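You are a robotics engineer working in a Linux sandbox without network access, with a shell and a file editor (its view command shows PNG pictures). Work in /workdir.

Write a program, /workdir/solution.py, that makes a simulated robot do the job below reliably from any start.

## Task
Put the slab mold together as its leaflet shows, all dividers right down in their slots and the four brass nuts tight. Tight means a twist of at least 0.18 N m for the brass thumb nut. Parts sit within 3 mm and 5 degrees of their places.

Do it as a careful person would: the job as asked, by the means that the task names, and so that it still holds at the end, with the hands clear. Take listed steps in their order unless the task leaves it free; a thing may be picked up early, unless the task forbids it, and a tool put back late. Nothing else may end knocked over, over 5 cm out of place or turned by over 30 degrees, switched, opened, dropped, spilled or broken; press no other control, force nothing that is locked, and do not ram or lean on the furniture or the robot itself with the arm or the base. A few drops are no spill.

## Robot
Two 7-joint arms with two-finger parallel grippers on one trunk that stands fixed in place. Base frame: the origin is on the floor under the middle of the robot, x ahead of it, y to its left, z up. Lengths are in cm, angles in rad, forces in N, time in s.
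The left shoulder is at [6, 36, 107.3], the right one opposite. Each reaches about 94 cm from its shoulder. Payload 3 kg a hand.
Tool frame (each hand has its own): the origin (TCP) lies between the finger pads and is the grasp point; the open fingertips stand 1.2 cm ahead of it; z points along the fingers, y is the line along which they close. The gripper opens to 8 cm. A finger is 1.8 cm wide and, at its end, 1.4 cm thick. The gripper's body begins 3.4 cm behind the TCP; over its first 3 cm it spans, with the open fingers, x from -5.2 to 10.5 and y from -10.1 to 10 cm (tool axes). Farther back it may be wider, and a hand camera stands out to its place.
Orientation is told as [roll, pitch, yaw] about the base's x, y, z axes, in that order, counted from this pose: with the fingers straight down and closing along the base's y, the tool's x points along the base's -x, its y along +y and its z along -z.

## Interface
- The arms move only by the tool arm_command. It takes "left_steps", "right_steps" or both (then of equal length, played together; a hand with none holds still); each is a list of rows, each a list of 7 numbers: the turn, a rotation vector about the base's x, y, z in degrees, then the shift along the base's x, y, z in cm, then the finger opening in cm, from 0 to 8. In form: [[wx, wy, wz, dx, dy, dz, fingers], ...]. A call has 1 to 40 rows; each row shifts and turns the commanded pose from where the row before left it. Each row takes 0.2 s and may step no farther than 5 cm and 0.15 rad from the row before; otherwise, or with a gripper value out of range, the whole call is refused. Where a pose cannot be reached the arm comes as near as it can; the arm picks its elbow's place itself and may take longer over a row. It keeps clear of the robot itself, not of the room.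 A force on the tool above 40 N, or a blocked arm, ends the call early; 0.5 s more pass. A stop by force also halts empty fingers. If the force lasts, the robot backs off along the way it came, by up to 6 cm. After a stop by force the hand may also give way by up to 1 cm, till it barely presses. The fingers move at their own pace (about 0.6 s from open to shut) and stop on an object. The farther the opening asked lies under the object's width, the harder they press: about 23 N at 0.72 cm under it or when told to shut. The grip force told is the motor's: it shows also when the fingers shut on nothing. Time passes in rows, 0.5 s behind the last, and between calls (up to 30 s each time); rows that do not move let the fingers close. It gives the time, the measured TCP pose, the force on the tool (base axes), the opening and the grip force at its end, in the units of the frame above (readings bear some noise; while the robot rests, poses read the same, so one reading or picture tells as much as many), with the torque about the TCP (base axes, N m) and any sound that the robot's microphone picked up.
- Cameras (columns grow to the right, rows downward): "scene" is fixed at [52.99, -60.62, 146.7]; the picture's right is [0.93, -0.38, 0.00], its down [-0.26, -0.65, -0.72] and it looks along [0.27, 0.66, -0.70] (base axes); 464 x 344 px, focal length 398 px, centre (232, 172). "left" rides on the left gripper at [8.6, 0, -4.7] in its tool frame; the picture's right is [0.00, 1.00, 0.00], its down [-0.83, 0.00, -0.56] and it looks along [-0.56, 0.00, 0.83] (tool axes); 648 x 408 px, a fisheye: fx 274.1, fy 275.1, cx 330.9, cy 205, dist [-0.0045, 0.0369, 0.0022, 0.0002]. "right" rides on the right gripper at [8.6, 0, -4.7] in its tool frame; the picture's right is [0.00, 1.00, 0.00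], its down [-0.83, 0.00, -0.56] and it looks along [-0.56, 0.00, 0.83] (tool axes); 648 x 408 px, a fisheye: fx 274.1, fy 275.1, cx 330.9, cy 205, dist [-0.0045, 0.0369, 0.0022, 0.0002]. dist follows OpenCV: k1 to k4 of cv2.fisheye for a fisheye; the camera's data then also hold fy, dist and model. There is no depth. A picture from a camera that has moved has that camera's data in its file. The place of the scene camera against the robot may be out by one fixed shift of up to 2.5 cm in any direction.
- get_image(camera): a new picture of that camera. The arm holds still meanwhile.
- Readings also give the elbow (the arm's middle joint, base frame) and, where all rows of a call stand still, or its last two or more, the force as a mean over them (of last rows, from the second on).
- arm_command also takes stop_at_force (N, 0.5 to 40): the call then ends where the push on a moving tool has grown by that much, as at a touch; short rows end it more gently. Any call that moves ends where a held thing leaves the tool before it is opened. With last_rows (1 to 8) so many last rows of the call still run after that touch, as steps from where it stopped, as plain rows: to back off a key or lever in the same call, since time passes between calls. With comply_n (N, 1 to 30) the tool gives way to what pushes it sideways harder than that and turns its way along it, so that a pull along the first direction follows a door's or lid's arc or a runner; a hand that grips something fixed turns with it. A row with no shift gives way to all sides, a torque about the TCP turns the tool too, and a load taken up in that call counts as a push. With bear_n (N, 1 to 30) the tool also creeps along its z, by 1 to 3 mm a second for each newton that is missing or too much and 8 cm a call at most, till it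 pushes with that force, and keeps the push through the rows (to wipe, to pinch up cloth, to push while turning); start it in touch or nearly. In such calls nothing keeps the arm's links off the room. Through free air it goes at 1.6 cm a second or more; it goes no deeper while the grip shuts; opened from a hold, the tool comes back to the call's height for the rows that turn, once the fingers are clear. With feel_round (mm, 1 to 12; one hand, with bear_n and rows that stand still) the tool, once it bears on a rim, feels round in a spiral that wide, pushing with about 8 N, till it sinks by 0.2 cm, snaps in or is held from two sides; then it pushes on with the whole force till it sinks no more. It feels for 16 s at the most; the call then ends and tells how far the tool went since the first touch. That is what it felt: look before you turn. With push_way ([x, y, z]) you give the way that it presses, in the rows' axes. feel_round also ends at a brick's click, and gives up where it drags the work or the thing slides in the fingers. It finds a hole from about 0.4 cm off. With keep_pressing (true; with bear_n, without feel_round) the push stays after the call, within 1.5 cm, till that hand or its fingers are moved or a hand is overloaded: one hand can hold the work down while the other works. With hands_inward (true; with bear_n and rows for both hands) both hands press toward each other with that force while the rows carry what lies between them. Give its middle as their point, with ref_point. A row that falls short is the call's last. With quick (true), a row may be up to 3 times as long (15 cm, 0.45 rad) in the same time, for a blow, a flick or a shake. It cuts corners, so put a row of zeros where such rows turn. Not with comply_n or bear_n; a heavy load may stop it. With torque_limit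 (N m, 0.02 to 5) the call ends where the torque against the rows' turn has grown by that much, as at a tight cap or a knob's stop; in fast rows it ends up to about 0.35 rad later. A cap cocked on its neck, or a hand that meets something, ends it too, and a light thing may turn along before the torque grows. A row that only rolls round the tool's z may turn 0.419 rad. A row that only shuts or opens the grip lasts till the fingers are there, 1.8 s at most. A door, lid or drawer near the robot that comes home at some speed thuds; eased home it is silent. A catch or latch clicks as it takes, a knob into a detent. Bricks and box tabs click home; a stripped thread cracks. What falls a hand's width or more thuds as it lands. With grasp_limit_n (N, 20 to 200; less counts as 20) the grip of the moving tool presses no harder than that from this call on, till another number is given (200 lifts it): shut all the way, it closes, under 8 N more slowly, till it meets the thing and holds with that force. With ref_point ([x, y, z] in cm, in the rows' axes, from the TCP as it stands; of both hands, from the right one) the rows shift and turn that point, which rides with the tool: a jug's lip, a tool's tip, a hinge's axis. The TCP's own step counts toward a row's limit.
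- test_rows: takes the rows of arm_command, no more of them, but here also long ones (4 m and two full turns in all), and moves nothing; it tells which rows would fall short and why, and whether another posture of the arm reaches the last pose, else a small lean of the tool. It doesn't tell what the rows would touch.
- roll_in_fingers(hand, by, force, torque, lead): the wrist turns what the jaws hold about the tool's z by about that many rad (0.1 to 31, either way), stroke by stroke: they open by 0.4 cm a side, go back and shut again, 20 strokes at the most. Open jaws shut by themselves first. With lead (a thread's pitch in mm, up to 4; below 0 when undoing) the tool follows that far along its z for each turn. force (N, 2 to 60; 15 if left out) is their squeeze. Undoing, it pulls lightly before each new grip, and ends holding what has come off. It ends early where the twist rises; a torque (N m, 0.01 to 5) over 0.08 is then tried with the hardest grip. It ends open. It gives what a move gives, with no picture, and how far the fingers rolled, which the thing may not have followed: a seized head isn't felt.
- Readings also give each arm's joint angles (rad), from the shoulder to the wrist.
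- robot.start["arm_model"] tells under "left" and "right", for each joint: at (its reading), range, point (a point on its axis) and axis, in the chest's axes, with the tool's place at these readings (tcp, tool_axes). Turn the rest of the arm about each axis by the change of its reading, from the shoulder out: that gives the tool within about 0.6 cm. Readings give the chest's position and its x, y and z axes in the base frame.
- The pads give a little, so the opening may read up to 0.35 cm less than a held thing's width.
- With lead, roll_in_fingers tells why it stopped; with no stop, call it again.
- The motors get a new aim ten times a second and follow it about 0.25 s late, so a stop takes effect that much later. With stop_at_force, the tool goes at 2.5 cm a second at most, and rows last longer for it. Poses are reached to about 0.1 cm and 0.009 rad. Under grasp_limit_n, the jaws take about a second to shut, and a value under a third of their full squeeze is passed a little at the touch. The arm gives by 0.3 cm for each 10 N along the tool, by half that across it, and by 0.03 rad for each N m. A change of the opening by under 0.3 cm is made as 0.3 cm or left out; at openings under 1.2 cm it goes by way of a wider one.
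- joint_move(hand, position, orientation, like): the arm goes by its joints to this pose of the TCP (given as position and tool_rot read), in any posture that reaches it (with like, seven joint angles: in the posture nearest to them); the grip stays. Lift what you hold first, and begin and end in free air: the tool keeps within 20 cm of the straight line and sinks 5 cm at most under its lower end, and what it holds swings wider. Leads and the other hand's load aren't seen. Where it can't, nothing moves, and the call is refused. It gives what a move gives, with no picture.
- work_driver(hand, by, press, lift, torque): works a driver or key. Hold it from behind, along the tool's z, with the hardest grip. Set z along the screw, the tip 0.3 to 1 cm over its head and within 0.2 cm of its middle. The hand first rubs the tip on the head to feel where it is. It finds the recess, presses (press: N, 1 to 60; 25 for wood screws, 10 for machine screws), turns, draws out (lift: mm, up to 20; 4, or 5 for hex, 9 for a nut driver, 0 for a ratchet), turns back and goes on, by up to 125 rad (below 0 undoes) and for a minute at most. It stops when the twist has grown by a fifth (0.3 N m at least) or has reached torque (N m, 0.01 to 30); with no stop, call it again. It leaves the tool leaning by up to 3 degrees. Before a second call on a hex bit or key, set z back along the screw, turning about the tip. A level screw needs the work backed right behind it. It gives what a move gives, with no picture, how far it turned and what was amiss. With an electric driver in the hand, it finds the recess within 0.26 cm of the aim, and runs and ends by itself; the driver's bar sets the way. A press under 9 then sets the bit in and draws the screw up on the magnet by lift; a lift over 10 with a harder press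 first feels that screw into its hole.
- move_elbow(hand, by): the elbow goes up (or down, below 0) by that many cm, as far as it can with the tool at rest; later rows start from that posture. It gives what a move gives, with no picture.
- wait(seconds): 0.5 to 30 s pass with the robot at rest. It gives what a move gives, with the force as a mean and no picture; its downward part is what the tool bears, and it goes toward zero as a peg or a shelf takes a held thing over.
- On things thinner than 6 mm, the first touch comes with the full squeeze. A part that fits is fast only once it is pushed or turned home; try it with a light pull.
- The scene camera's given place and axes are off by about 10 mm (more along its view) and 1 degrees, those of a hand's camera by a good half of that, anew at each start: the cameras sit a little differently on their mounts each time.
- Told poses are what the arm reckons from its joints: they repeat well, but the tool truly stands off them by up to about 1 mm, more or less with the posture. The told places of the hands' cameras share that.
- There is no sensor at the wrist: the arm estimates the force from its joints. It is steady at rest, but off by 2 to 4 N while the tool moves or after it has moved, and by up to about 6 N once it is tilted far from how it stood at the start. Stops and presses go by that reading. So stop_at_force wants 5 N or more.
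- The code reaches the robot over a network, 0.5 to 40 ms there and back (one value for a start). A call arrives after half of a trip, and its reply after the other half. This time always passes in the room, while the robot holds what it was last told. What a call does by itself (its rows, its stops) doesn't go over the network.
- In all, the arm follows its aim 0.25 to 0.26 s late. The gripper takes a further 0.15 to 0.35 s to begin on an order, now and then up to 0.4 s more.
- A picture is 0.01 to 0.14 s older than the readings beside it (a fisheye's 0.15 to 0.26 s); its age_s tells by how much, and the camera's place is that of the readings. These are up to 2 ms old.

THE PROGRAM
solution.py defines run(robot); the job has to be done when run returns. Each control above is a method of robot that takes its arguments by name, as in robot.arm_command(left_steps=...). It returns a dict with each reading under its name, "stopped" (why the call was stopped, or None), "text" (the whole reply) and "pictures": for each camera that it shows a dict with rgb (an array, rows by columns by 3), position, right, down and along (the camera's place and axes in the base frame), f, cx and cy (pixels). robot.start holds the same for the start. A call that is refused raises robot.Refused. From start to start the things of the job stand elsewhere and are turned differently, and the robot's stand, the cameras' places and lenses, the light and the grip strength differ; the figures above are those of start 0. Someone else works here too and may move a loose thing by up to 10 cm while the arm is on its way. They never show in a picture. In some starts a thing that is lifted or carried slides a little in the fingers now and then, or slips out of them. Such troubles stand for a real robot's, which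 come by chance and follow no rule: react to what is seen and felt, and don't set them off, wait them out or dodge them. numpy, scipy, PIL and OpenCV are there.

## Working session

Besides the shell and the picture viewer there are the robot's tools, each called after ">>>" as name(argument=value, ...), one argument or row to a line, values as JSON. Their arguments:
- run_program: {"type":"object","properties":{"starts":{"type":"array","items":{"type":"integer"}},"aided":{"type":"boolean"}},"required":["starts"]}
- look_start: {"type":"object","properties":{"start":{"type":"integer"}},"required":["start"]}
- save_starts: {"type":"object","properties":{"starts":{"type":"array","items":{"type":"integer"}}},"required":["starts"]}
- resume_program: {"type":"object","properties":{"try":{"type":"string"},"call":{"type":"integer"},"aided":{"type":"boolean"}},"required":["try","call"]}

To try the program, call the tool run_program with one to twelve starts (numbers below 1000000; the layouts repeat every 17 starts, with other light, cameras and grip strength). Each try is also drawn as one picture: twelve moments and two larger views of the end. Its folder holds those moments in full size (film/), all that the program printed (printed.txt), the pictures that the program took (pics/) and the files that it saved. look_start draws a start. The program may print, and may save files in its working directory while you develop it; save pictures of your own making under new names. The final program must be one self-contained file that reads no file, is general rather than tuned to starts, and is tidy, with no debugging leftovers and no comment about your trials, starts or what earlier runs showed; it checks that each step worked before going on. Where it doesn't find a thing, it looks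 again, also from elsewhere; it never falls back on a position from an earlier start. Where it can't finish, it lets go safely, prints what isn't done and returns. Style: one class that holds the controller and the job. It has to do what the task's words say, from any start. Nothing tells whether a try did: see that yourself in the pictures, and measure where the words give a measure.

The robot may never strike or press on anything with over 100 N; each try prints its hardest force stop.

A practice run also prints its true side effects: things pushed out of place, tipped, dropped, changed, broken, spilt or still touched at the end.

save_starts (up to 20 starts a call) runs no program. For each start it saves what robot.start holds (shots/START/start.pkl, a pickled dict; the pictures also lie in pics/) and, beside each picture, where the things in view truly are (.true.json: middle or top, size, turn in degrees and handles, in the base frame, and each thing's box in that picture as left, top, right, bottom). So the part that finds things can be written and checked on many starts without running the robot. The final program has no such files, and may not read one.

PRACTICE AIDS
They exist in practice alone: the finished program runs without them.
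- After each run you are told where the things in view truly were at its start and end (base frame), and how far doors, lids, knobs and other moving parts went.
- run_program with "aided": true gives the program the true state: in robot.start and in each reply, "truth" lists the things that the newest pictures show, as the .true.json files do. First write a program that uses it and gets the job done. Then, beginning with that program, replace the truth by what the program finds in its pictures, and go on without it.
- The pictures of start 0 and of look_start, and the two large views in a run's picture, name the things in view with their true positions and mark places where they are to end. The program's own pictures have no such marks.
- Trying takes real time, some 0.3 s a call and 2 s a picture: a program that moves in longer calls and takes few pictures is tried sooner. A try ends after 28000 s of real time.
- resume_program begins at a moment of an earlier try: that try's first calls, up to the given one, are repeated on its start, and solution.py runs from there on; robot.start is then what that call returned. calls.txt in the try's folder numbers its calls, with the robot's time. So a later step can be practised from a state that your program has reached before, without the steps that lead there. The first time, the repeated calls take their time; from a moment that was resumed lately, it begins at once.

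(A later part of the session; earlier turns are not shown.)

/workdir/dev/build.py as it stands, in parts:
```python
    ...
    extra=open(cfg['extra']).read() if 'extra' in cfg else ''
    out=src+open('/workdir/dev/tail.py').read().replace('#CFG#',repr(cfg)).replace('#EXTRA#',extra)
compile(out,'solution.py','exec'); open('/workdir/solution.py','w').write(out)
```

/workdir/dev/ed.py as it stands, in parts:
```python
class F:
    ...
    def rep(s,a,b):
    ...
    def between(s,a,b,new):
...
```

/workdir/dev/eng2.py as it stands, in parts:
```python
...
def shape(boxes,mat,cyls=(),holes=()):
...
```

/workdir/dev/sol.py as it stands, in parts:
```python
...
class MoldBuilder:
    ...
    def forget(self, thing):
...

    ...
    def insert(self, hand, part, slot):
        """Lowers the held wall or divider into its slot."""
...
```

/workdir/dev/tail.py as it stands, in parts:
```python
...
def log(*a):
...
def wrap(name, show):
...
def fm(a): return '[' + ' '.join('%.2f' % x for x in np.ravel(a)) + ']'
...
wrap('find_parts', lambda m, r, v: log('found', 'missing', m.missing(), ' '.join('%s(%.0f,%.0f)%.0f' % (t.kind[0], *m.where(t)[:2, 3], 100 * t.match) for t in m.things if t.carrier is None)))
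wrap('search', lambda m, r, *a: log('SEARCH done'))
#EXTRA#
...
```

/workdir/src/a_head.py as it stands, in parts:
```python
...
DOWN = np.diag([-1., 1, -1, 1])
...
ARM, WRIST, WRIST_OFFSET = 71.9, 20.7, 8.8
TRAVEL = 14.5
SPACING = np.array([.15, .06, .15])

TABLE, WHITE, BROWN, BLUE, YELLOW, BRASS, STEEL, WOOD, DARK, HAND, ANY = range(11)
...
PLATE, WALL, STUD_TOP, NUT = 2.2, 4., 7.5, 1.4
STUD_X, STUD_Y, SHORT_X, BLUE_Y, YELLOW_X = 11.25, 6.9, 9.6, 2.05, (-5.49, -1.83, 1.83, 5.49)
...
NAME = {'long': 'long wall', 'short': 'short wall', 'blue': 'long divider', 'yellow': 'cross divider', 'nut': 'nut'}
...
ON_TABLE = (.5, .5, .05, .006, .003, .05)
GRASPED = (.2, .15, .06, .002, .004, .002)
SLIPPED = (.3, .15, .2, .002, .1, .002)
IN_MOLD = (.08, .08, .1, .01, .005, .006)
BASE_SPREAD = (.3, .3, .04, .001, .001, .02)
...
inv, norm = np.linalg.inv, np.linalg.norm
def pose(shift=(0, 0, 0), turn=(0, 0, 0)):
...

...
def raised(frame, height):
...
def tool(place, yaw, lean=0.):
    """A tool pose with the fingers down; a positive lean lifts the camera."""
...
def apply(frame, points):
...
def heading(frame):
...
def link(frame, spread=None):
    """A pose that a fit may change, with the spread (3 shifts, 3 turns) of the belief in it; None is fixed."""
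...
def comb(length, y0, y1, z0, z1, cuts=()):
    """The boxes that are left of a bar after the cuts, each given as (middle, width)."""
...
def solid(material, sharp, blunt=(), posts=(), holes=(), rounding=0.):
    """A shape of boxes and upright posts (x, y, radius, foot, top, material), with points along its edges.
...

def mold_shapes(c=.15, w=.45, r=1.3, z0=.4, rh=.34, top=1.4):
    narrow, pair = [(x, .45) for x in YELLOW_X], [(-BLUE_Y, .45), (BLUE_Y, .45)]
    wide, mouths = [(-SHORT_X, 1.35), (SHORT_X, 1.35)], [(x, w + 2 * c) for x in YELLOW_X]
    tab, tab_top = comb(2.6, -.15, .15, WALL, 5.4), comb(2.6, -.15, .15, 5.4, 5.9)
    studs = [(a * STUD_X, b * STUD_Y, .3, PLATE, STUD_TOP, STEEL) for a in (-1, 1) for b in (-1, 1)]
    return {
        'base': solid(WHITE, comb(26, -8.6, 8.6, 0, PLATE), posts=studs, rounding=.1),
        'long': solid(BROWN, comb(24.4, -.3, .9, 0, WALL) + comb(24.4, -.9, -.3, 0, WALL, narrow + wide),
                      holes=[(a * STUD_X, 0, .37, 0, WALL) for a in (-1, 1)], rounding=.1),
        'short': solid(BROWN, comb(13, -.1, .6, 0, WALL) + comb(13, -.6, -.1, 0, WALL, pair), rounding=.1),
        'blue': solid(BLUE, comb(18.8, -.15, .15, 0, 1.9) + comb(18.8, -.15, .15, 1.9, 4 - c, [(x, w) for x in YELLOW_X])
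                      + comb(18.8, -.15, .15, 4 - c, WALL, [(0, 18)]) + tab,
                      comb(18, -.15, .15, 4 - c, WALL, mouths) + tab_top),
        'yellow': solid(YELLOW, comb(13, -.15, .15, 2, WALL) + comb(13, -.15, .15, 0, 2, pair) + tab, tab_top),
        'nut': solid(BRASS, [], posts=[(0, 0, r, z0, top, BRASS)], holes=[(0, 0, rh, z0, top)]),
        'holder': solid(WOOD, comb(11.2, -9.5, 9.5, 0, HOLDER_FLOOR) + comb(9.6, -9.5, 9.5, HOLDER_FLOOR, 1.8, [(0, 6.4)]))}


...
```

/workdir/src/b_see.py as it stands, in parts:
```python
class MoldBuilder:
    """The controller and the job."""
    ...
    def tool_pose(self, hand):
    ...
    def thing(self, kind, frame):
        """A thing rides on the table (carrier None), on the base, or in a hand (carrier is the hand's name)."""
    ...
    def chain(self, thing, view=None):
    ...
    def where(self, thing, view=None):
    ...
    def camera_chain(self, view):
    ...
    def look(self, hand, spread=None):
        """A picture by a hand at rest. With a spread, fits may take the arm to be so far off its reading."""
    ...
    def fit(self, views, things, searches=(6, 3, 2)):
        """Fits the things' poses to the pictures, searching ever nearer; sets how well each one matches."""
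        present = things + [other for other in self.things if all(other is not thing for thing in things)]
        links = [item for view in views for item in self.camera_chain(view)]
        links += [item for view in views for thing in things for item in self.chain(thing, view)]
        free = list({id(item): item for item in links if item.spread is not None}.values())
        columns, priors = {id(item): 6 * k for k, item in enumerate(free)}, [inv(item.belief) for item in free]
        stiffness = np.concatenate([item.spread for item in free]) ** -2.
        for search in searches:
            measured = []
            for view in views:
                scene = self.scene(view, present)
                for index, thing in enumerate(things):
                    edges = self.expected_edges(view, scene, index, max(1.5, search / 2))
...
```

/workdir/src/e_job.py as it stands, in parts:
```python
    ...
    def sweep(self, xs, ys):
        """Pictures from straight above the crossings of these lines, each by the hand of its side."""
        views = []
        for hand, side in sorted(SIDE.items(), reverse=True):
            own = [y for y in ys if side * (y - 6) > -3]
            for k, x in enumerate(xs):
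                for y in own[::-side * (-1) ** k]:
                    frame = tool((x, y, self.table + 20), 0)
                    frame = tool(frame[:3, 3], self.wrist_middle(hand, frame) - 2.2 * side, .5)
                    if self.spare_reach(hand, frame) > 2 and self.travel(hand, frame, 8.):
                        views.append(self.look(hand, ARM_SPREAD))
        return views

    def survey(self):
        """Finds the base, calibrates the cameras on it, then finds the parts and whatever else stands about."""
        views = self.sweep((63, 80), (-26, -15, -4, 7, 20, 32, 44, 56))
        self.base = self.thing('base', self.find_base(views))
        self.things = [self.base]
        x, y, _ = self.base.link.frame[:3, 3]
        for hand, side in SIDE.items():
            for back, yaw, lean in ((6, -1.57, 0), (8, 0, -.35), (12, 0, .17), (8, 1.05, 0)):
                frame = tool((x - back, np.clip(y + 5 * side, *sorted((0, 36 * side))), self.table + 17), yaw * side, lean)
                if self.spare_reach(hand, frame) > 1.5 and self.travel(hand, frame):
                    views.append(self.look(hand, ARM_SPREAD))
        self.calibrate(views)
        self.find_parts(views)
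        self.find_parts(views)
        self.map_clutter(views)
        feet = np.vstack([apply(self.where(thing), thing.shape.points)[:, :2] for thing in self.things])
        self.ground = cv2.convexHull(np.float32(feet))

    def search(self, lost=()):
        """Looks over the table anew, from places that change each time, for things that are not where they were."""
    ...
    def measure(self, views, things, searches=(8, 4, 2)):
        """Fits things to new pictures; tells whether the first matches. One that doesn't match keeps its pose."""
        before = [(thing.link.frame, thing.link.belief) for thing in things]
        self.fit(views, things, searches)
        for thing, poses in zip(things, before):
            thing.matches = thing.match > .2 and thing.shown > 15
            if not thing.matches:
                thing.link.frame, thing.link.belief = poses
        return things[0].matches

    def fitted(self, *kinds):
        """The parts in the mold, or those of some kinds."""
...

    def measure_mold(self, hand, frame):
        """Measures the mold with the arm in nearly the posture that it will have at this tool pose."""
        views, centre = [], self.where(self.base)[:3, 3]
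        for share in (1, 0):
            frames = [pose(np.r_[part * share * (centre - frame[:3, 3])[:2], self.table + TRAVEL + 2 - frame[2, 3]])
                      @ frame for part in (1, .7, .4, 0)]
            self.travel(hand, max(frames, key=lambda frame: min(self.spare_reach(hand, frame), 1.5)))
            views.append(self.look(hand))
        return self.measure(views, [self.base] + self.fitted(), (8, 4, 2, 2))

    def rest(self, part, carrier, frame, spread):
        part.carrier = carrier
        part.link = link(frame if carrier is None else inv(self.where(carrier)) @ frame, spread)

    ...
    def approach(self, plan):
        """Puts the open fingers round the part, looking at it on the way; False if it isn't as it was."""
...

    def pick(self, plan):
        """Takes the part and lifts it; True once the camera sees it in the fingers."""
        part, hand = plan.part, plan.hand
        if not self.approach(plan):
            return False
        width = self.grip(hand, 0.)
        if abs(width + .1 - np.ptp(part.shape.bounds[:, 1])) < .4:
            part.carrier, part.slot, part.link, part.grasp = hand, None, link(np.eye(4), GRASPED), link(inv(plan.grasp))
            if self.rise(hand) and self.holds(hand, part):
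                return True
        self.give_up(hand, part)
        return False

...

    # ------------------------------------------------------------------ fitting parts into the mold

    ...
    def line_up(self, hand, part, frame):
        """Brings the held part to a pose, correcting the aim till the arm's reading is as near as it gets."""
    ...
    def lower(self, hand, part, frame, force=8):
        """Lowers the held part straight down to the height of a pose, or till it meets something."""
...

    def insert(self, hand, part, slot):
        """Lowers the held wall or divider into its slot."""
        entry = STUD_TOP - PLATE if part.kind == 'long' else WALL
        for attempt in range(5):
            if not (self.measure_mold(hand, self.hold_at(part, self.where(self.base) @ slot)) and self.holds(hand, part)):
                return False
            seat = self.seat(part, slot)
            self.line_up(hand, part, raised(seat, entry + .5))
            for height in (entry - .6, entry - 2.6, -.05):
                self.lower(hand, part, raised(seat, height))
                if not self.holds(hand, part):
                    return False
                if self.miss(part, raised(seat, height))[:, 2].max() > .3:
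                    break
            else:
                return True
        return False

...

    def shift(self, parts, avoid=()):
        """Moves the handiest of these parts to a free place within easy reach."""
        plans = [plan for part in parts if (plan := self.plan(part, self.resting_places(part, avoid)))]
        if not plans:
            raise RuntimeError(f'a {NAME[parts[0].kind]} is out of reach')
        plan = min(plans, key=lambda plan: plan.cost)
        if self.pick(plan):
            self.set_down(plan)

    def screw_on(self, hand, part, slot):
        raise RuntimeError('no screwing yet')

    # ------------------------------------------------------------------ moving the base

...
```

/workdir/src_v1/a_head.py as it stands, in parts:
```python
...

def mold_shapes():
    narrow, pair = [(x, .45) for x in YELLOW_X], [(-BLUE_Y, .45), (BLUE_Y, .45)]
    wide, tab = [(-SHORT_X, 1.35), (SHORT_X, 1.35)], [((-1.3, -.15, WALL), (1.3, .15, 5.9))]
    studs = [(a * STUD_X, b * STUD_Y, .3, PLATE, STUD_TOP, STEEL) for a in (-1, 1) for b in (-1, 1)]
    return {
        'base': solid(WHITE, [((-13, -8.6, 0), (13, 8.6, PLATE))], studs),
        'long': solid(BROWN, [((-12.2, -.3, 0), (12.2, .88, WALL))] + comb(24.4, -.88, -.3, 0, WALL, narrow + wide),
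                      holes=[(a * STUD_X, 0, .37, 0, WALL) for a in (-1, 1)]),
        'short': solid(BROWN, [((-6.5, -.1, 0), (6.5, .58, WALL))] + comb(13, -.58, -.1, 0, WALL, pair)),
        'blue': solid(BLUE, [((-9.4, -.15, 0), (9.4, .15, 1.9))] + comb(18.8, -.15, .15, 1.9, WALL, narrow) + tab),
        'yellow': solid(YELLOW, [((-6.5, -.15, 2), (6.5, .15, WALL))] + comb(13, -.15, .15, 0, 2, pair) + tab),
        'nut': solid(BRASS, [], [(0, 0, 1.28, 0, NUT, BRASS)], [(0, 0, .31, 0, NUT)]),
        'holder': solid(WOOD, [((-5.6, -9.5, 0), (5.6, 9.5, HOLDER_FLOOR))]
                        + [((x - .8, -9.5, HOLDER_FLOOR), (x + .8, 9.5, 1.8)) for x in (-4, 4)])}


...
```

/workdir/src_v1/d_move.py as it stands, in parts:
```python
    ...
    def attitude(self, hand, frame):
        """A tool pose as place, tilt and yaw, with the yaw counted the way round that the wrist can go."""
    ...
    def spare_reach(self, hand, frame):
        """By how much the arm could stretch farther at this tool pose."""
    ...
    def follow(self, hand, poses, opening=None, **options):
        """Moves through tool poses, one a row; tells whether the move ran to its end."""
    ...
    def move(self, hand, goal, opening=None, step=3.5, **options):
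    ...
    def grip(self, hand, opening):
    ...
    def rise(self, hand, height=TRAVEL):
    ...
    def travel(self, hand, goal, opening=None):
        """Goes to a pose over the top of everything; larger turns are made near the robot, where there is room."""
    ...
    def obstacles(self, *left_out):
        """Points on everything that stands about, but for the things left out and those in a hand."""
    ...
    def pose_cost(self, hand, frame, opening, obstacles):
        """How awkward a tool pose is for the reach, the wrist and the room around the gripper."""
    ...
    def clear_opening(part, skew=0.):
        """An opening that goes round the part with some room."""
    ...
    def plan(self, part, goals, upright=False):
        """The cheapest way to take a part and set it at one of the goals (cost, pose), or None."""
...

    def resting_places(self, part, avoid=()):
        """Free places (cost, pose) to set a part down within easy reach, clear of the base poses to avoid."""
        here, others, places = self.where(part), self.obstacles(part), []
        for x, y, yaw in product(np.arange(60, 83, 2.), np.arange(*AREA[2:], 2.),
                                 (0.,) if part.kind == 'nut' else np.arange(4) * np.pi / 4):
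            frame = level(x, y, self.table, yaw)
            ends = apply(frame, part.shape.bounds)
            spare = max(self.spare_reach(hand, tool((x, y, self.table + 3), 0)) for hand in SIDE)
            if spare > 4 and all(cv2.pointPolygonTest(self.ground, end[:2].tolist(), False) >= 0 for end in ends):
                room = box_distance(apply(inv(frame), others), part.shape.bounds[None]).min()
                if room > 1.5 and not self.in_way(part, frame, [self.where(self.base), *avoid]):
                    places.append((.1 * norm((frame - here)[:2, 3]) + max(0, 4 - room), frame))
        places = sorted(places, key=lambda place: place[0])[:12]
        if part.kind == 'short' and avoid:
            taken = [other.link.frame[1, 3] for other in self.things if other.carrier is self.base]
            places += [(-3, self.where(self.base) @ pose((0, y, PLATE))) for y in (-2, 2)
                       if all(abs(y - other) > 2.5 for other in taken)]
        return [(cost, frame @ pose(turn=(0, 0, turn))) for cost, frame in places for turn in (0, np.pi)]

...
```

```bash
cd /workdir && cat dev/ed.py dev/t_find.py dev/t_plan.py dev/off.py; python - <<'E'
import sys; sys.path.insert(0,'dev')
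from ed import F
with F('src/a_head.py') as f:
    f.rep("def mold_shapes(c=.15, w=.45, r=1.3, z0=.4, rh=.34, top=1.4):","def mold_shapes():")
    f.rep("[(x, w + 2 * c) for x in YELLOW_X]","[(x, .72) for x in YELLOW_X]")
    f.between("        'blue': solid(","        'yellow': solid(","""        'blue': solid(BLUE, comb(18.8, -.15, .15, 0, 1.9) + comb(18.8, -.15, .15, 1.9, 3.85, [(x, .42) for x in YELLOW_X])
                      + comb(18.8, -.15, .15, 3.85, WALL, [(0, 18)]) + tab,
                      comb(18, -.15, .15, 3.85, WALL, mouths) + tab_top),
""")
    f.rep("posts=[(0, 0, r, z0, top, BRASS)], holes=[(0, 0, rh, z0, top)]","posts=[(0, 0, 1.25, .4, NUT, BRASS)], holes=[(0, 0, .34, .4, NUT)]")
E
sed -n '/^def mold_shapes/,/^def gripper/p' src/a_head.py
```

```text
class F:
    def __init__(s,p): s.p='/workdir/'+p; s.s=open(s.p).read()
    def rep(s,a,b):
        assert s.s.count(a)==1,(s.s.count(a),a); s.s=s.s.replace(a,b); return s
    def between(s,a,b,new):
        i=s.s.index(a); j=s.s.index(b,i) if b else len(s.s); s.s=s.s[:i]+new+s.s[j:]; return s
    def __enter__(s): return s
    def __exit__(s,t,*a):
        if t is None: open(s.p,'w').write(s.s)
import sys; sys.path.insert(0,'/workdir/dev')
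from off import *
ims=[]
KIND={'long mold wall':'long','short mold wall':'short','long divider':'blue','cross divider':'yellow','brass thumb nut':'nut','divider holder':'holder'}
for s in map(int,sys.argv[1:]):
    m,V=survey(s); t=time.time()
    m.base=m.thing('base',m.find_base(V)); m.things=[m.base]; m.calibrate(V)
    rej=[]; fg=m.forget; m.forget=lambda b:(rej.append((b.kind,b.link.frame[:2,3].round(1).tolist(),'%.2f %.2f'%(b.match,b.colour))),fg(b))
    m.find_parts(V); m.map_clutter(V); L=layout(s); out=[]
    for th in m.things[1:]:
        F=th.link.frame; c=min((x for x in L if KIND.get(x['name'])==th.kind),key=lambda x:norm(np.array(x['centre'][:2])-F[:2,3]),default=dict(centre=F[:2,3],yaw=0))
        per=360 if th.kind in('long','short') else 180; dy=0 if th.kind in('nut','holder') else (np.degrees(heading(F))-c['yaw']+per/2)%per-per/2
        e=norm(np.array(c['centre'][:2])-F[:2,3])
        out.append('%s%.0f/%.0f%s%s'%(th.kind[0],th.match*100,th.colour*100,'FLIP' if abs(dy)>90 else '',' ERR%s%s'%(F[:2,3].round(0),(F[:2,3]-c['centre'][:2]).round(2)) if e>.22 or abs((dy+90)%180-90)>1.5 else ''))
    print(s,m.missing(),' '.join(out),rej,len(m.clutter),'%.0fs'%(time.time()-t))
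    if s in(0,8):
        W=m.nearest_views(V,m.things[-1].link.frame[:3,3],2); ms=m.fit(W,[t for t in m.things if t.kind in('holder','blue','yellow')],(2,))
        c=[project(w.lens,apply(inv(m.camera(w)),m.things[-1].link.frame[:3,3]+[0,0,3])).astype(int).clip((130,110),(518,298))*2 for w in W]
        save(np.hstack([draw(w,ms)[k[1]-220:k[1]+220,k[0]-260:k[0]+260] for w,k in zip(W,c)]),f'b{s}')
    H=np.zeros((50,104)); 
    for p in m.clutter: H[int(p[0]-54),int(p[1]+38)]=max(H[int(p[0]-54),int(p[1]+38)],p[2]-74)
    save(cv2.applyColorMap(np.uint8(np.sqrt(H/14)[::-1,::-1].clip(0,1)*255),cv2.COLORMAP_TURBO)[:,:,::-1],f'h{s}')
    pickle.dump((m.things,m.clutter,m.table,m.mount),open(f'/workdir/dev/w{s}.pkl','wb'))
import sys; sys.path.insert(0,'/workdir/dev')
from off import *
for s in map(int,sys.argv[1:] or STARTS):
    m=MoldBuilder(Fake(s)); m.things,m.clutter,m.table,m.mount=pickle.load(open(f'/workdir/dev/w{s}.pkl','rb')); m.base=m.things[0]
    m.ground=cv2.convexHull(np.float32(np.vstack([apply(m.where(t),t.shape.points)[:,:2] for t in m.things])))
    out=[]; t0=time.time()
    def desc(p): return '%s%s%.0f'%(p.part.kind[0],p.hand[0].upper(),p.cost)+''.join(' %s%.0f'%(n,v) for n,v in (('o',p.grasp[0,3]),('l',np.degrees(np.arcsin(p.grasp[2,0]))),('s',p.skew*57)) if abs(v)>.6).replace(' ','_')
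    def pick(p): out.append(desc(p)); m.p=p; return True
    def set_down(p):
        c=m.base if p.goal[2,3]>m.table+1 else None; m.rest(p.part,c,p.goal,ON_TABLE); out[-1]+='>B' if c else '>(%.0f,%.0f)'%tuple(p.goal[:2,3])
    m.pick=pick; m.set_down=set_down; m.hold_at=lambda *a:None; m.travel=lambda *a:True; m.insert=m.screw_on=lambda *a:True
    m.release=lambda h,part,c,sp:m.rest(part,c,m.p.goal,sp)
    def nosearch(*a): raise RuntimeError('search')
    m.search=nosearch
    sb=m.slide_base
    def slide(goal):
        def appr(p): out.append('DRAG'+desc(p)+'>(%.1f,%.1f)'%tuple(goal[:2,3])); m.base.link.frame=goal; return False
        m.approach=appr; sb(goal)
    m.slide_base=slide
    for name,step in list(m.steps()):
        try: step()
        except RuntimeError as e: out.append('FAIL '+str(e))
    print(s,' '.join(out),'%.0fs'%(time.time()-t0))
"""offline helpers: load the solution's class and feed it recorded views"""
import sys,glob,pickle,time,json
import numpy as np, cv2
sys.path.insert(0,'/workdir/dev')
np.set_printoptions(precision=2,suppress=True,linewidth=160)
src=''.join(open(f).read() for f in sorted(glob.glob('/workdir/src/[a-y]_*.py')))
open('/workdir/dev/sol.py','w').write(src)
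from sol import *
import sol
from lay import layout
class Fake:
    def __init__(s,start): s.start=pickle.load(open(f'/workdir/shots/{start}/start.pkl','rb'))
    def wait(s,seconds): return s.d['read']
    def get_image(s,camera): return {'pictures':{camera:s.d['pic']}}
def survey(start):
    r=Fake(start); m=MoldBuilder(r); V=[]
    for d in pickle.load(open(f'/workdir/runs/007_start{start}/D.pkl','rb')): r.d=d; V.append(m.look(d['hand'],ARM_SPREAD))
    return m,V
def draw(view,measured,sc=2):
    im=cv2.resize(np.uint8(view.image.clip(0,255)),None,fx=sc,fy=sc,interpolation=cv2.INTER_CUBIC)
    for e in measured:
        if e.view is view:
            for u,r,w in zip(e.found-e.across*e.miss[:,None],e.miss,e.weight):
                x,y=np.int32((u+.5)*sc)
                if 0<=x<im.shape[1] and 0<=y<im.shape[0]: im[y,x]=(0,0,255) if w<.2 else (0,255,0) if abs(r)<1 else (255,0,0)
    return im
def save(im,name='a'): cv2.imwrite(f'/workdir/v/{name}.png',im[:,:,::-1] if im.ndim==3 else im)
STARTS=[0,1,3,4,6,8,9,10,12,13,14,16]
def mold_shapes():
    narrow, pair = [(x, .45) for x in YELLOW_X], [(-BLUE_Y, .45), (BLUE_Y, .45)]
    wide, mouths = [(-SHORT_X, 1.35), (SHORT_X, 1.35)], [(x, .72) for x in YELLOW_X]
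    tab, tab_top = comb(2.6, -.15, .15, WALL, 5.4), comb(2.6, -.15, .15, 5.4, 5.9)
    studs = [(a * STUD_X, b * STUD_Y, .3, PLATE, STUD_TOP, STEEL) for a in (-1, 1) for b in (-1, 1)]
    return {
        'base': solid(WHITE, comb(26, -8.6, 8.6, 0, PLATE), posts=studs, rounding=.1),
        'long': solid(BROWN, comb(24.4, -.3, .9, 0, WALL) + comb(24.4, -.9, -.3, 0, WALL, narrow + wide),
                      holes=[(a * STUD_X, 0, .37, 0, WALL) for a in (-1, 1)], rounding=.1),
        'short': solid(BROWN, comb(13, -.1, .6, 0, WALL) + comb(13, -.6, -.1, 0, WALL, pair), rounding=.1),
        'blue': solid(BLUE, comb(18.8, -.15, .15, 0, 1.9) + comb(18.8, -.15, .15, 1.9, 3.85, [(x, .42) for x in YELLOW_X])
                      + comb(18.8, -.15, .15, 3.85, WALL, [(0, 18)]) + tab,
                      comb(18, -.15, .15, 3.85, WALL, mouths) + tab_top),
        'yellow': solid(YELLOW, comb(13, -.15, .15, 2, WALL) + comb(13, -.15, .15, 0, 2, pair) + tab, tab_top),
        'nut': solid(BRASS, [], posts=[(0, 0, 1.25, .4, NUT, BRASS)], holes=[(0, 0, .34, .4, NUT)]),
        'holder': solid(WOOD, comb(11.2, -9.5, 9.5, 0, HOLDER_FLOOR) + comb(9.6, -9.5, 9.5, HOLDER_FLOOR, 1.8, [(0, 6.4)]))}


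def gripper_boxes(width, extra=0.):
```

```bash
cd /workdir && ls runs/011_start0/pics | head -40; python - <<'E'
import cv2,glob,numpy as np
fs=sorted(glob.glob('/workdir/runs/011_start0/pics/*left.png'))
print(len(fs))
ims=[cv2.resize(cv2.imread(f)[40:200,240:420],None,fx=2.2,fy=2.2,interpolation=cv2.INTER_CUBIC) for f in fs[-14:]]
ims=[ims[k] for k in (1,2,5,6,7,9,11,13)]
cv2.imwrite('/workdir/v/a.png',np.vstack([np.hstack(ims[:4]),np.hstack(ims[4:8])]))
E
```

```text
775_left.json
775_left.png
779_left.json
779_left.png
786_left.json
786_left.png
789_left.json
789_left.png
792_left.json
792_left.png
795_left.json
795_left.png
808_left.json
808_left.png
811_left.json
811_left.png
815_left.json
815_left.png
819_left.json
819_left.png
823_left.json
823_left.png
826_left.json
826_left.png
830_left.json
830_left.png
833_left.json
833_left.png
837_left.json
837_left.png
15
```

View /workdir/v/a.png

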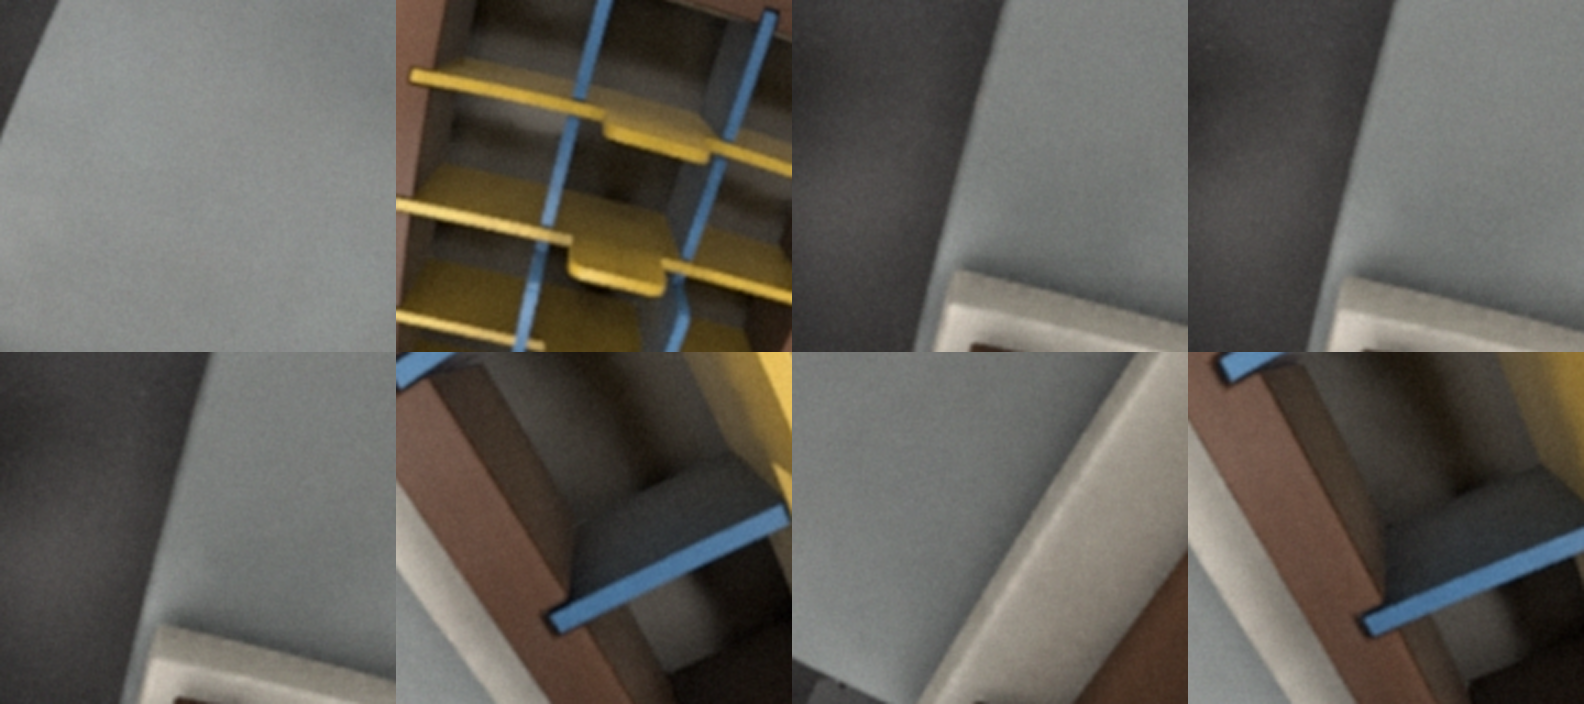

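```bash
cd /workdir && python - <<'E'
import cv2,glob,numpy as np
fs=sorted(glob.glob('/workdir/runs/011_start0/pics/*left.png'))
ims=[cv2.resize(cv2.imread(f)[230:370,260:400],None,fx=2.6,fy=2.6,interpolation=cv2.INTER_CUBIC) for f in fs[-14:]]
ims=[ims[k] for k in (0,1,5,6,7,9,11,13)]
cv2.imwrite('/workdir/v/a.png',np.vstack([np.hstack(ims[:4]),np.hstack(ims[4:8])]))
E
```

```text
(no output)
```

View /workdir/v/a.png

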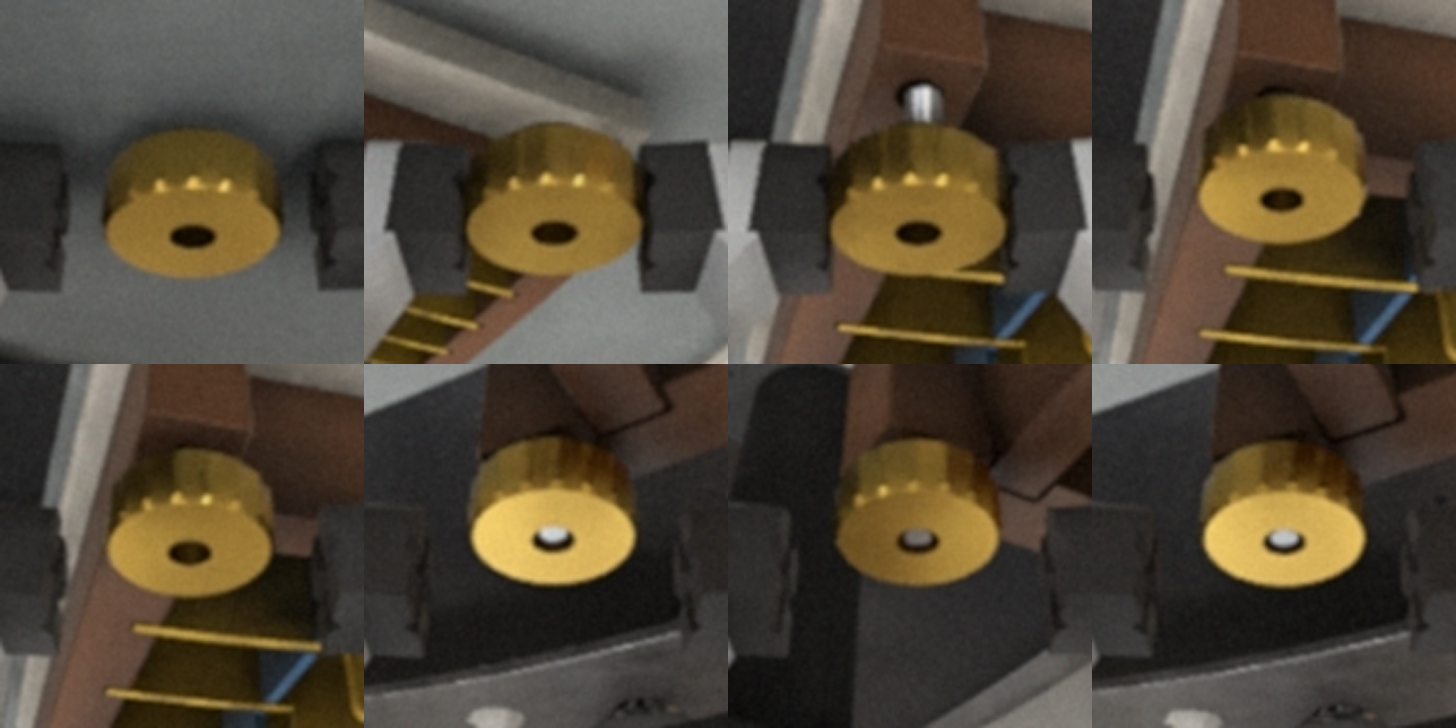

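```bash
cd /workdir && python - <<'E'
import sys; sys.path.insert(0,'dev')
from ed import F
with F('src/a_head.py') as f:
    f.rep("posts=[(0, 0, 1.25, .4, NUT, BRASS)], holes=[(0, 0, .34, .4, NUT)]","posts=[(0, 0, 1.25, .4, NUT, BRASS), (0, 0, .5, 0, .4, BRASS)],\n                     holes=[(0, 0, .34, .4, NUT)]")
    f.rep("SLIPPED = (.3, .15, .2, .002, .1, .002)\n","")
with F('src/b_see.py') as f:
    f.rep("""        links = [item for view in views for item in self.camera_chain(view)]
        links += [item for view in views for thing in things for item in self.chain(thing, view)]
""","""        links = [item for view in views for item in self.camera_chain(view)] + [thing.link for thing in things]
""")
with F('src/d_move.py') as f:
    f.rep("        places = sorted(places, key=lambda place: place[0])[:12]\n","        places = sorted(places, key=lambda place: place[0])[:count]\n")
    f.rep("def resting_places(self, part, avoid=()):","def resting_places(self, part, avoid=(), count=12):")
with F('src/e_job.py') as f:
    f.rep("self.travel(hand, frame, 8.):","self.travel(hand, frame):")
    f.rep("thing.match > .2 and","thing.match > .27 and")
    f.between("    def measure_mold(","    def rest(",'''    def measure_mold(self, hand, part, slot):
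        """Measures the mold from over both ends of a slot, with the tool turned as it will be for the held part."""
        frame = self.where(self.base) @ slot
        turned, views = self.hold_at(part, frame), []
        sight, eye = turned[:3, :3] @ (-.37, 0, .93), (turned @ self.mount[hand].frame)[:3, 3] - turned[:3, 3]
        aside = np.clip(inv(slot)[1, 3], -5, 5)
        over = raised(turned, self.table + TRAVEL + 1.5 - turned[2, 3])
        for end in apply(frame, part.shape.bounds * (1, 0, 0) + (0, aside, 0)):
            place = end + sight * (over[2, 3] + eye[2] - self.table - PLATE - WALL) / sight[2] - eye
            frames = [pose(np.r_[share * (place - over[:3, 3])[:2], 0]) @ over for share in np.linspace(1, 0, 8)]
            self.travel(hand, max(frames, key=lambda frame: min(self.spare_reach(hand, frame), 1.5)))
            views.append(self.look(hand))
        self.travel(hand, over)
        return self.measure(views, [self.base] + self.fitted(), (8, 4, 2, 2))

''')
    f.between("    def pick(self, plan):","    # ------------------------------------------------------------------ fitting parts",'''    def take(self, plan):
        """Shuts the fingers on the part and lifts it; tells whether it came along."""
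        part, hand = plan.part, plan.hand
        self.grip(hand, 0.)
        part.carrier, part.slot, part.link, part.grasp = hand, None, link(np.eye(4), GRASPED), link(inv(plan.grasp))
        if self.holds(part) and self.rise(hand):
            self.measure([self.look(hand)], [part], (12, 6, 3, 2))
        return self.holds(part)

    def pick(self, plan):
        return self.approach(plan) and (self.take(plan) or self.give_up(plan.part))

    def holds(self, part):
        """Whether the fingers are still on the part."""
        thickness = np.ptp(part.shape.bounds[:, 1])
        return .55 * thickness < self.reading[part.carrier + '_grip_width'] < thickness + .25

    def steady(self, part):
        """Measures the held part again; tells whether it sits in the fingers as it did."""
        frame, match = part.link.frame, part.match
        self.measure([self.look(part.carrier)], [part])
        return self.holds(part) and part.match > .6 * match and norm((part.link.frame - frame)[:3, 3]) < .15

    def give_up(self, part):
        """Opens the hand that has lost a part, and looks for the part."""
        self.grip(part.carrier, self.clear_opening(part))
        self.forget(part)
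        self.search()
        return False

    @staticmethod
    def hold_at(part, frame):
        """The tool pose that brings the held part to this pose."""
        return frame @ inv(part.link.frame @ part.grasp.frame)

    def release(self, part, carrier, frame, spread):
        hand = part.carrier
        self.grip(hand, self.clear_opening(part))
        self.rest(part, carrier, frame, spread)
        self.rise(hand)

    def stand(self, part, frame):
        """Brings the held part over a pose and lowers it till it stands there; tells whether it is still held."""
        hand, goal = part.carrier, self.hold_at(part, frame)
        if self.travel(hand, raised(goal, 5)):
            self.move(hand, raised(goal, -.15), step=.25, stop_at_force=8)
        return self.holds(part)

    def set_down(self, part, frame):
        if self.stand(part, frame):
            self.release(part, self.base if frame[2, 3] > self.table + 1 else None, frame, ON_TABLE)
        else:
            self.give_up(part)

    def spare_place(self, part):
        """A free place on the table for the held part, as near as may be."""
        hand, others = part.carrier, self.obstacles()

        def cost(place):
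            goal = self.hold_at(part, place[1])
            turn = abs(self.attitude(hand, goal) - self.attitude(hand, self.aim[hand]))[6]
            return place[0] + turn + self.pose_cost(hand, goal, self.clear_opening(part), others)
        return min(self.resting_places(part, count=150), key=cost)[1]

    def regrip(self, plan):
        """Stands the held part on the table between the opened fingers, where it rights itself, and takes it anew."""
        part, hand = plan.part, plan.hand
        self.rise(hand, TRAVEL + 4)
        place = self.spare_place(part)
        if not self.stand(part, place):
            return False
        self.grip(hand, self.clear_opening(part))
        self.move(hand, place @ plan.grasp, step=.25, stop_at_force=8)
        return self.take(plan)

''')
    f.between("    def insert(self","    def shift(",'''    def wiggle(self, hand, part, seat):
        """Works the held part to and fro while it sinks a little, so that it finds its way past an edge."""
        start, phases = self.aim[hand], np.linspace(0, 2 * np.pi, 121)[1:]
        ways = np.c_[.13 * np.sin(3 * phases), .18 * np.sin(9 * phases), -.08 * phases]
        self.follow(hand, [pose(seat[:3, :3] @ way) @ start for way in ways], stop_at_force=14)
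        self.move(hand, raised(start, (self.aim[hand] - start)[2, 3]))

    def insert(self, hand, part, seat, attempt):
        """Lowers the held wall or divider into its slot; tells whether it is right down."""
        entry = STUD_TOP - PLATE if part.kind == 'long' else WALL
        self.line_up(hand, part, raised(seat, entry + .5))
        if attempt:
            self.lower(hand, part, raised(seat, entry + .1))
            self.wiggle(hand, part, seat)
        for _ in range(3):
            self.lower(hand, part, raised(seat, -.25))
            if not self.holds(part) or self.miss(part, seat)[:, 2].mean() < .3:
                return self.holds(part)
            self.wiggle(hand, part, seat)
        return False

    def start_nut(self, hand, part, seat, attempt):
        """Feels the held nut onto its stud; tells whether it has sunk over the tip."""
        tip = STUD_TOP - PLATE - WALL
        self.line_up(hand, part, raised(seat, tip + .5))
        self.lower(hand, part, raised(seat, tip))
        self.reading = self.robot.arm_command(**{hand + '_steps': [[0] * 7] * 3}, bear_n=8, feel_round=3 + attempt)
        self.aim[hand] = self.tool_pose(hand)
        miss = self.miss(part, seat).mean(0)
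        return self.holds(part) and .3 < miss[2] < tip - .2 and norm(miss[:2]) < .5

    def roll(self, hand, turns):
        """Turns the nut between the fingers; tells whether the twist rose to the torque that makes it tight."""
        self.reading = self.robot.roll_in_fingers(hand=hand, by=2 * np.pi * turns, force=15, torque=TIGHT, lead=1)
        self.aim[hand], self.opening[hand] = self.tool_pose(hand), self.reading[hand + '_grip_width']
        return 'torque' in (self.reading['stopped'] or '')

    def tighten(self, hand, seat):
        """Runs a started nut down its stud and tightens it."""
        self.roll(hand, 2)
        self.move(hand, tool(apply(seat, (0, 0, 1.45)), heading(self.aim[hand] @ DOWN)), step=.2, stop_at_force=8)
        stops = 0
        for _ in range(8):
            stops = stops + 1 if self.roll(hand, 4) else 0
            if stops == 2:
                return
        raise RuntimeError('a nut does not get tight')

    def put_in(self, plan, slot):
        """Puts the held part into its slot, gripping it anew after each failure; False if the part got lost."""
        part, hand = plan.part, plan.hand
        for attempt in range(8):
            if not self.measure_mold(hand, part, slot):
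                raise RuntimeError('the mold is not to be seen')
            seat = self.seat(part, slot)
            if self.steady(part) and (self.start_nut if part.kind == 'nut' else self.insert)(hand, part, seat, attempt):
                if part.kind == 'nut':
                    self.tighten(hand, seat)
                self.release(part, self.base, self.where(self.base) @ slot, IN_MOLD)
                part.slot = slot
                return True
            if not (self.holds(part) and self.regrip(plan)):
                return self.give_up(part)
        raise RuntimeError(f'a {NAME[part.kind]} does not go in')

    def install(self, kind, slot):
        """Fills one slot."""
        turns = {'blue': 2, 'yellow': 2, 'nut': 8}.get(kind, 1)
        variants = [slot @ pose(turn=(0, 0, 2 * np.pi * k / turns)) for k in range(turns)]
        for _ in range(12):
            loose = [thing for thing in self.things if thing.kind == kind and thing.slot is None]
            goals = [(0, self.where(self.base) @ variant) for variant in variants]
            plans = [plan for part in loose if (plan := self.plan(part, goals, kind == 'nut'))]
            if not loose:
                self.search()
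            elif not plans:
                self.shift(loose)
            elif self.pick(plan := min(plans, key=lambda plan: plan.cost)) and self.put_in(plan, variants[plan.index]):
                return
        raise RuntimeError(f'a {NAME[kind]} could not be found and taken')

''')
    f.rep("            self.set_down(plan)\n","            self.set_down(plan.part, plan.goal)\n")
    f.between("    def screw_on(","    # ------------------------------------------------------------------ moving the base","")
with F('src/a_head.py') as f:
    f.rep("TRAVEL = 14.5\n","TRAVEL = 14.5\nTIGHT = .35\n")
with F('dev/tail.py') as f:
    f.rep("wrap('search',","""wrap('wiggle', lambda m, r, hand, part, seat: log('  wiggled', fm(m.miss(part, seat)), 'F', m.reading[hand + '_ft_force']))
wrap('insert', lambda m, r, hand, part, seat, attempt: log('INSERT', part.kind, r, attempt, fm(m.miss(part, seat))))
wrap('start_nut', lambda m, r, hand, part, seat, attempt: log('INSERT', part.kind, r, attempt, fm(m.miss(part, seat).mean(0))))
wrap('steady', lambda m, r, part: r or log('UNSTEADY', part.kind, m.reading[part.carrier + '_grip_width']))
wrap('regrip', lambda m, r, plan: log('REGRIP', r))
wrap('roll', lambda m, r, hand, turns: log('  rolled', r, m.reading[hand + '_position'], 'F', m.reading[hand + '_ft_force'], 'M', m.reading[hand + '_moment']))
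wrap('search',""")
E
cat > dev/x_nut.py <<'E'
_tighten = MoldBuilder.tighten
def tighten(m, hand, seat):
    _tighten(m, hand, seat)
    r = m.robot
    def go(by, torque):
        m.reading = r.roll_in_fingers(hand=hand, by=by, force=15, torque=torque, lead=1 if by > 0 else -1); log('EXP', by, torque, m.reading['stopped'], m.reading[hand + '_moment'], m.reading[hand + '_gripper_force'])
    m.look(hand)
    for t in (.35, .5, .7, 1., 1.5): go(3, t)
    m.look(hand)
    m.aim[hand], m.opening[hand] = m.tool_pose(hand), m.reading[hand + '_grip_width']
MoldBuilder.tighten = tighten
E
python dev/build.py resume=010_start0:11 stop=12 extra=dev/x_nut.py
```

```text
resume try 010_start0 call 716
```

>>> resume_program(
  try="010_start0",
  call=716,
)

```text
start 0: the program ran to its end; ended at 1278 s after 57 calls; force stops 2, the hardest at 40 N; side effects: none; picture: runs/012_start0/film.png
truly, at the start (base frame, cm): long mold wall middle [83.0, 24.2, 76.0], turned 3.0 degrees; short mold wall middle [63.7, -2.0, 76.0], turned 125.0 degrees; long divider middle [71.7, -11.4, 77.5], turned -3.0 degrees; long mold wall middle [81.7, 28.8, 76.0], turned -2.0 degrees; short mold wall middle [63.9, 18.7, 76.0], turned -67.0 degrees; long divider middle [71.5, -14.7, 77.5], turned -3.0 degrees; cross divider middle [71.3, -18.0, 77.5], turned -3.0 degrees; cross divider middle [71.1, -21.3, 77.5], turned -3.0 degrees; cross divider middle [70.9, -24.5, 77.5], turned -3.0 degrees; cross divider middle [70.7, -27.8, 77.5], turned -3.0 degrees; brass thumb nut middle [72.1, 40.1, 74.7], turned 162.0 degrees; brass thumb nut middle [65.7, 29.4, 74.7], turned 2.0 degrees; brass thumb nut middle [77.1, 35.8, 74.7], turned -150.0 degrees; brass thumb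 nut middle [85.8, 33.9, 74.7], turned 105.0 degrees; divider holder middle [71.2, -19.6, 74.9], turned -93.0 degrees; purple soap wedge middle [65.1, 45.8, 76.2], turned -179.0 degrees
truly, at the end (base frame, cm): long mold wall middle [73.2, 7.1, 78.2], turned -89.0 degrees; short mold wall middle [66.6, -2.7, 78.2], turned -179.0 degrees; long divider middle [68.4, 7.0, 79.1], turned 91.0 degrees; long mold wall middle [59.5, 6.7, 78.2], turned 91.0 degrees; short mold wall middle [66.2, 16.5, 78.2], turned 2.0 degrees; long divider middle [64.3, 6.8, 79.1], turned 91.0 degrees; cross divider middle [66.2, 12.4, 79.1], turned 2.0 degrees; cross divider middle [66.3, 8.7, 79.1], turned 1.0 degrees; cross divider middle [66.4, 5.1, 79.1], turned 1.0 degrees; cross divider middle [66.4, 1.4, 79.1], turned 1.0 degrees; brass thumb nut middle [72.1, 40.1, 74.7], turned 162.0 degrees; brass thumb nut middle [59.2, 18.0, 80.9], turned -23.0 degrees; brass thumb nut middle [77.1, 35.8, 74.7], turned -150.0 degrees; brass thumb nut middle [85.8, 33.9, 74.7], turned 105.0 degrees; slab mold base middle [66.3, 6.9, 77.7], turned -89.0 degrees; purple soap wedge middle [65.1, 45.8, 76.2], turned -179.0 degrees
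nut 2 real 626
```

```bash
cd /workdir && cut -c1-420 runs/012_start0/log.txt
```

```text
716 0s === STEP 11 nut 1
723 871s   measure True nut[T] m0.71 n102 [65.69 29.36 73.77 0.37 0.07 16.94]
725 877s STOP arm_command stopped in row 20 (left hand): the force on the tool passed its limit at 40 N (the readings are from after the stop); the commanded pose is now the me
725 877s TEXT stops so far: 1, the hardest at 40 N
725 877s NOT ARRIVED left [65.69 29.35 75.13] [65.69, 29.39, 75.17]  [-1.6, -0.3, 2.1]
725 877s approach False nut left cost 1.2 off 0.0 lean 0 skew 0.00 [65.69 29.36 73.77]
726 879s TEXT stops so far: 1, the hardest at 40 N
727 881s TEXT stops so far: 1, the hardest at 40 N
728 882s TEXT stops so far: 1, the hardest at 40 N
729 882s TEXT stops so far: 1, the hardest at 40 N
730 884s TEXT stops so far: 1, the hardest at 40 N
731 884s   measure True nut[T] m0.71 n102 [65.68 29.35 73.76 0.31 0.05 13.56]
732 884s TEXT stops so far: 1, the hardest at 40 N
733 889s TEXT stops so far: 1, the hardest at 40 N
734 890s TEXT stops so far: 1, the hardest at 40 N
735 890s   measure True nut[T] m0.57 n117 [65.79 29.22 73.85 -0.10 0.00 12.16]
736 891s TEXT stops so far: 1, the hardest at 40 N
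737 891s TEXT stops so far: 1, the hardest at 40 N
737 891s approach True nut left cost 1.2 off 0.0 lean 0 skew 0.00 [65.79 29.22 73.85]
738 894s TEXT stops so far: 1, the hardest at 40 N
738 894s grip left 0.0 2.54 23.2
739 895s TEXT stops so far: 1, the hardest at 40 N
740 897s TEXT stops so far: 1, the hardest at 40 N
741 898s TEXT stops so far: 1, the hardest at 40 N
742 898s   measure True nut[left] m0.57 n74 [0.16 -0.00 -0.04 -0.01 -0.00 0.01]
743 900s TEXT stops so far: 1, the hardest at 40 N
744 901s TEXT stops so far: 1, the hardest at 40 N
746 902s TEXT stops so far: 1, the hardest at 40 N
747 903s TEXT stops so far: 1, the hardest at 40 N
749 904s TEXT stops so far: 1, the hardest at 40 N
749 904s   measure True base[T] m0.91 n647 [66.51 6.85 73.85 -0.05 -0.05 90.26] l80/676 l90/849 s47/403 s50/0! b86/378 b83/484 y77/457 y90/88 y83/449 y82/310
750 906s TEXT stops so far: 1, the hardest at 40 N
751 906s   measure True nut[left] m0.50 n59 [0.13 0.02 -0.02 -0.03 -0.09 0.01]
752 910s TEXT stops so far: 1, the hardest at 40 N
753 911s TEXT stops so far: 1, the hardest at 40 N
753 911s   lined up [0.01 0.02 -0.06 0.01 0.02 -0.05]
754 912s TEXT stops so far: 1, the hardest at 40 N
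754 912s   lowered True [0.03 0.01 0.05 0.03 0.02 0.06] h 5.27 F [0.2, 0.2, -1.1] M [-0.01, 0.14, -0.08]
755 916s STOP arm_command stopped in row 3 (left hand): it sank and bears again, or is held from two sides; the commanded pose is now the measured one
755 916s TEXT the left tool went since the first touch: [0.0, -0.27, -0.72] | stops so far: 1, the hardest at 40 N
755 916s INSERT nut True 0 [0.01 -0.25 0.60]
756 967s TEXT stops so far: 1, the hardest at 40 N | fingers rolled: 12.566 | strokes: 6
756 967s   rolled False [59.4, 17.91, 81.9] F [-2.6, -0.9, 0.5] M [0.08, -0.24, 0.0]
757 968s TEXT stops so far: 1, the hardest at 40 N
758 1000s STOP roll_in_fingers the force on the tool passed its limit at 40 N (the readings are from after the stop); the commanded pose is now the measured one
758 1000s TEXT stops so far: 2, the hardest at 40 N | fingers rolled: 9.25 | strokes: 4
758 1000s   rolled False [59.39, 17.89, 81.42] F [-1.5, 0.1, 0.3] M [0.11, -0.21, -0.03]
759 1061s TEXT stops so far: 2, the hardest at 40 N | fingers rolled: 16.232 | strokes: 6
759 1061s   rolled False [59.21, 17.91, 81.55] F [-2.1, -1.4, 0.4] M [0.17, -0.12, 0.02]
760 1087s STOP roll_in_fingers the twist at the wrist rose to the torque asked for
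760 1087s TEXT stops so far: 2, the hardest at 40 N | fingers rolled: 1.641 | strokes: 3
760 1087s   rolled True [59.18, 17.86, 81.65] F [-1.0, -2.5, -0.7] M [0.23, 0.02, 0.03]
761 1166s STOP roll_in_fingers the twist at the wrist rose to the torque asked for
761 1166s TEXT stops so far: 2, the hardest at 40 N | fingers rolled: 14.643 | strokes: 7
761 1166s   rolled True [59.25, 17.93, 82.06] F [-2.3, -1.1, 1.1] M [0.21, -0.38, 0.02]
762 1167s TEXT stops so far: 2, the hardest at 40 N
764 1185s TEXT stops so far: 2, the hardest at 40 N | fingers rolled: 3.002 | strokes: 3
764 1185s EXP 3 0.35 None [0.14, 0.03, -0.04] 0.1
765 1203s TEXT stops so far: 2, the hardest at 40 N | fingers rolled: 3.002 | strokes: 2
765 1203s EXP 3 0.5 None [0.37, -0.1, 0.09] 0.0
766 1226s TEXT stops so far: 2, the hardest at 40 N | fingers rolled: 3.002 | strokes: 3
766 1226s EXP 3 0.7 None [0.02, -0.15, 0.05] 0.0
767 1249s TEXT stops so far: 2, the hardest at 40 N | fingers rolled: 3.002 | strokes: 3
767 1249s EXP 3 1.0 None [0.12, -0.12, -0.06] 0.1
768 1273s TEXT stops so far: 2, the hardest at 40 N | fingers rolled: 3.002 | strokes: 3
768 1273s EXP 3 1.5 None [-0.1, -0.14, 0.0] 0.0
769 1274s TEXT stops so far: 2, the hardest at 40 N
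771 1276s TEXT stops so far: 2, the hardest at 40 N
771 1276s grip left 3.7 3.65 0.0
772 1277s TEXT stops so far: 2, the hardest at 40 N
773 1278s TEXT stops so far: 2, the hardest at 40 N
773 1278s === STEP 12 nut 2
773 1278s end nut 2
```

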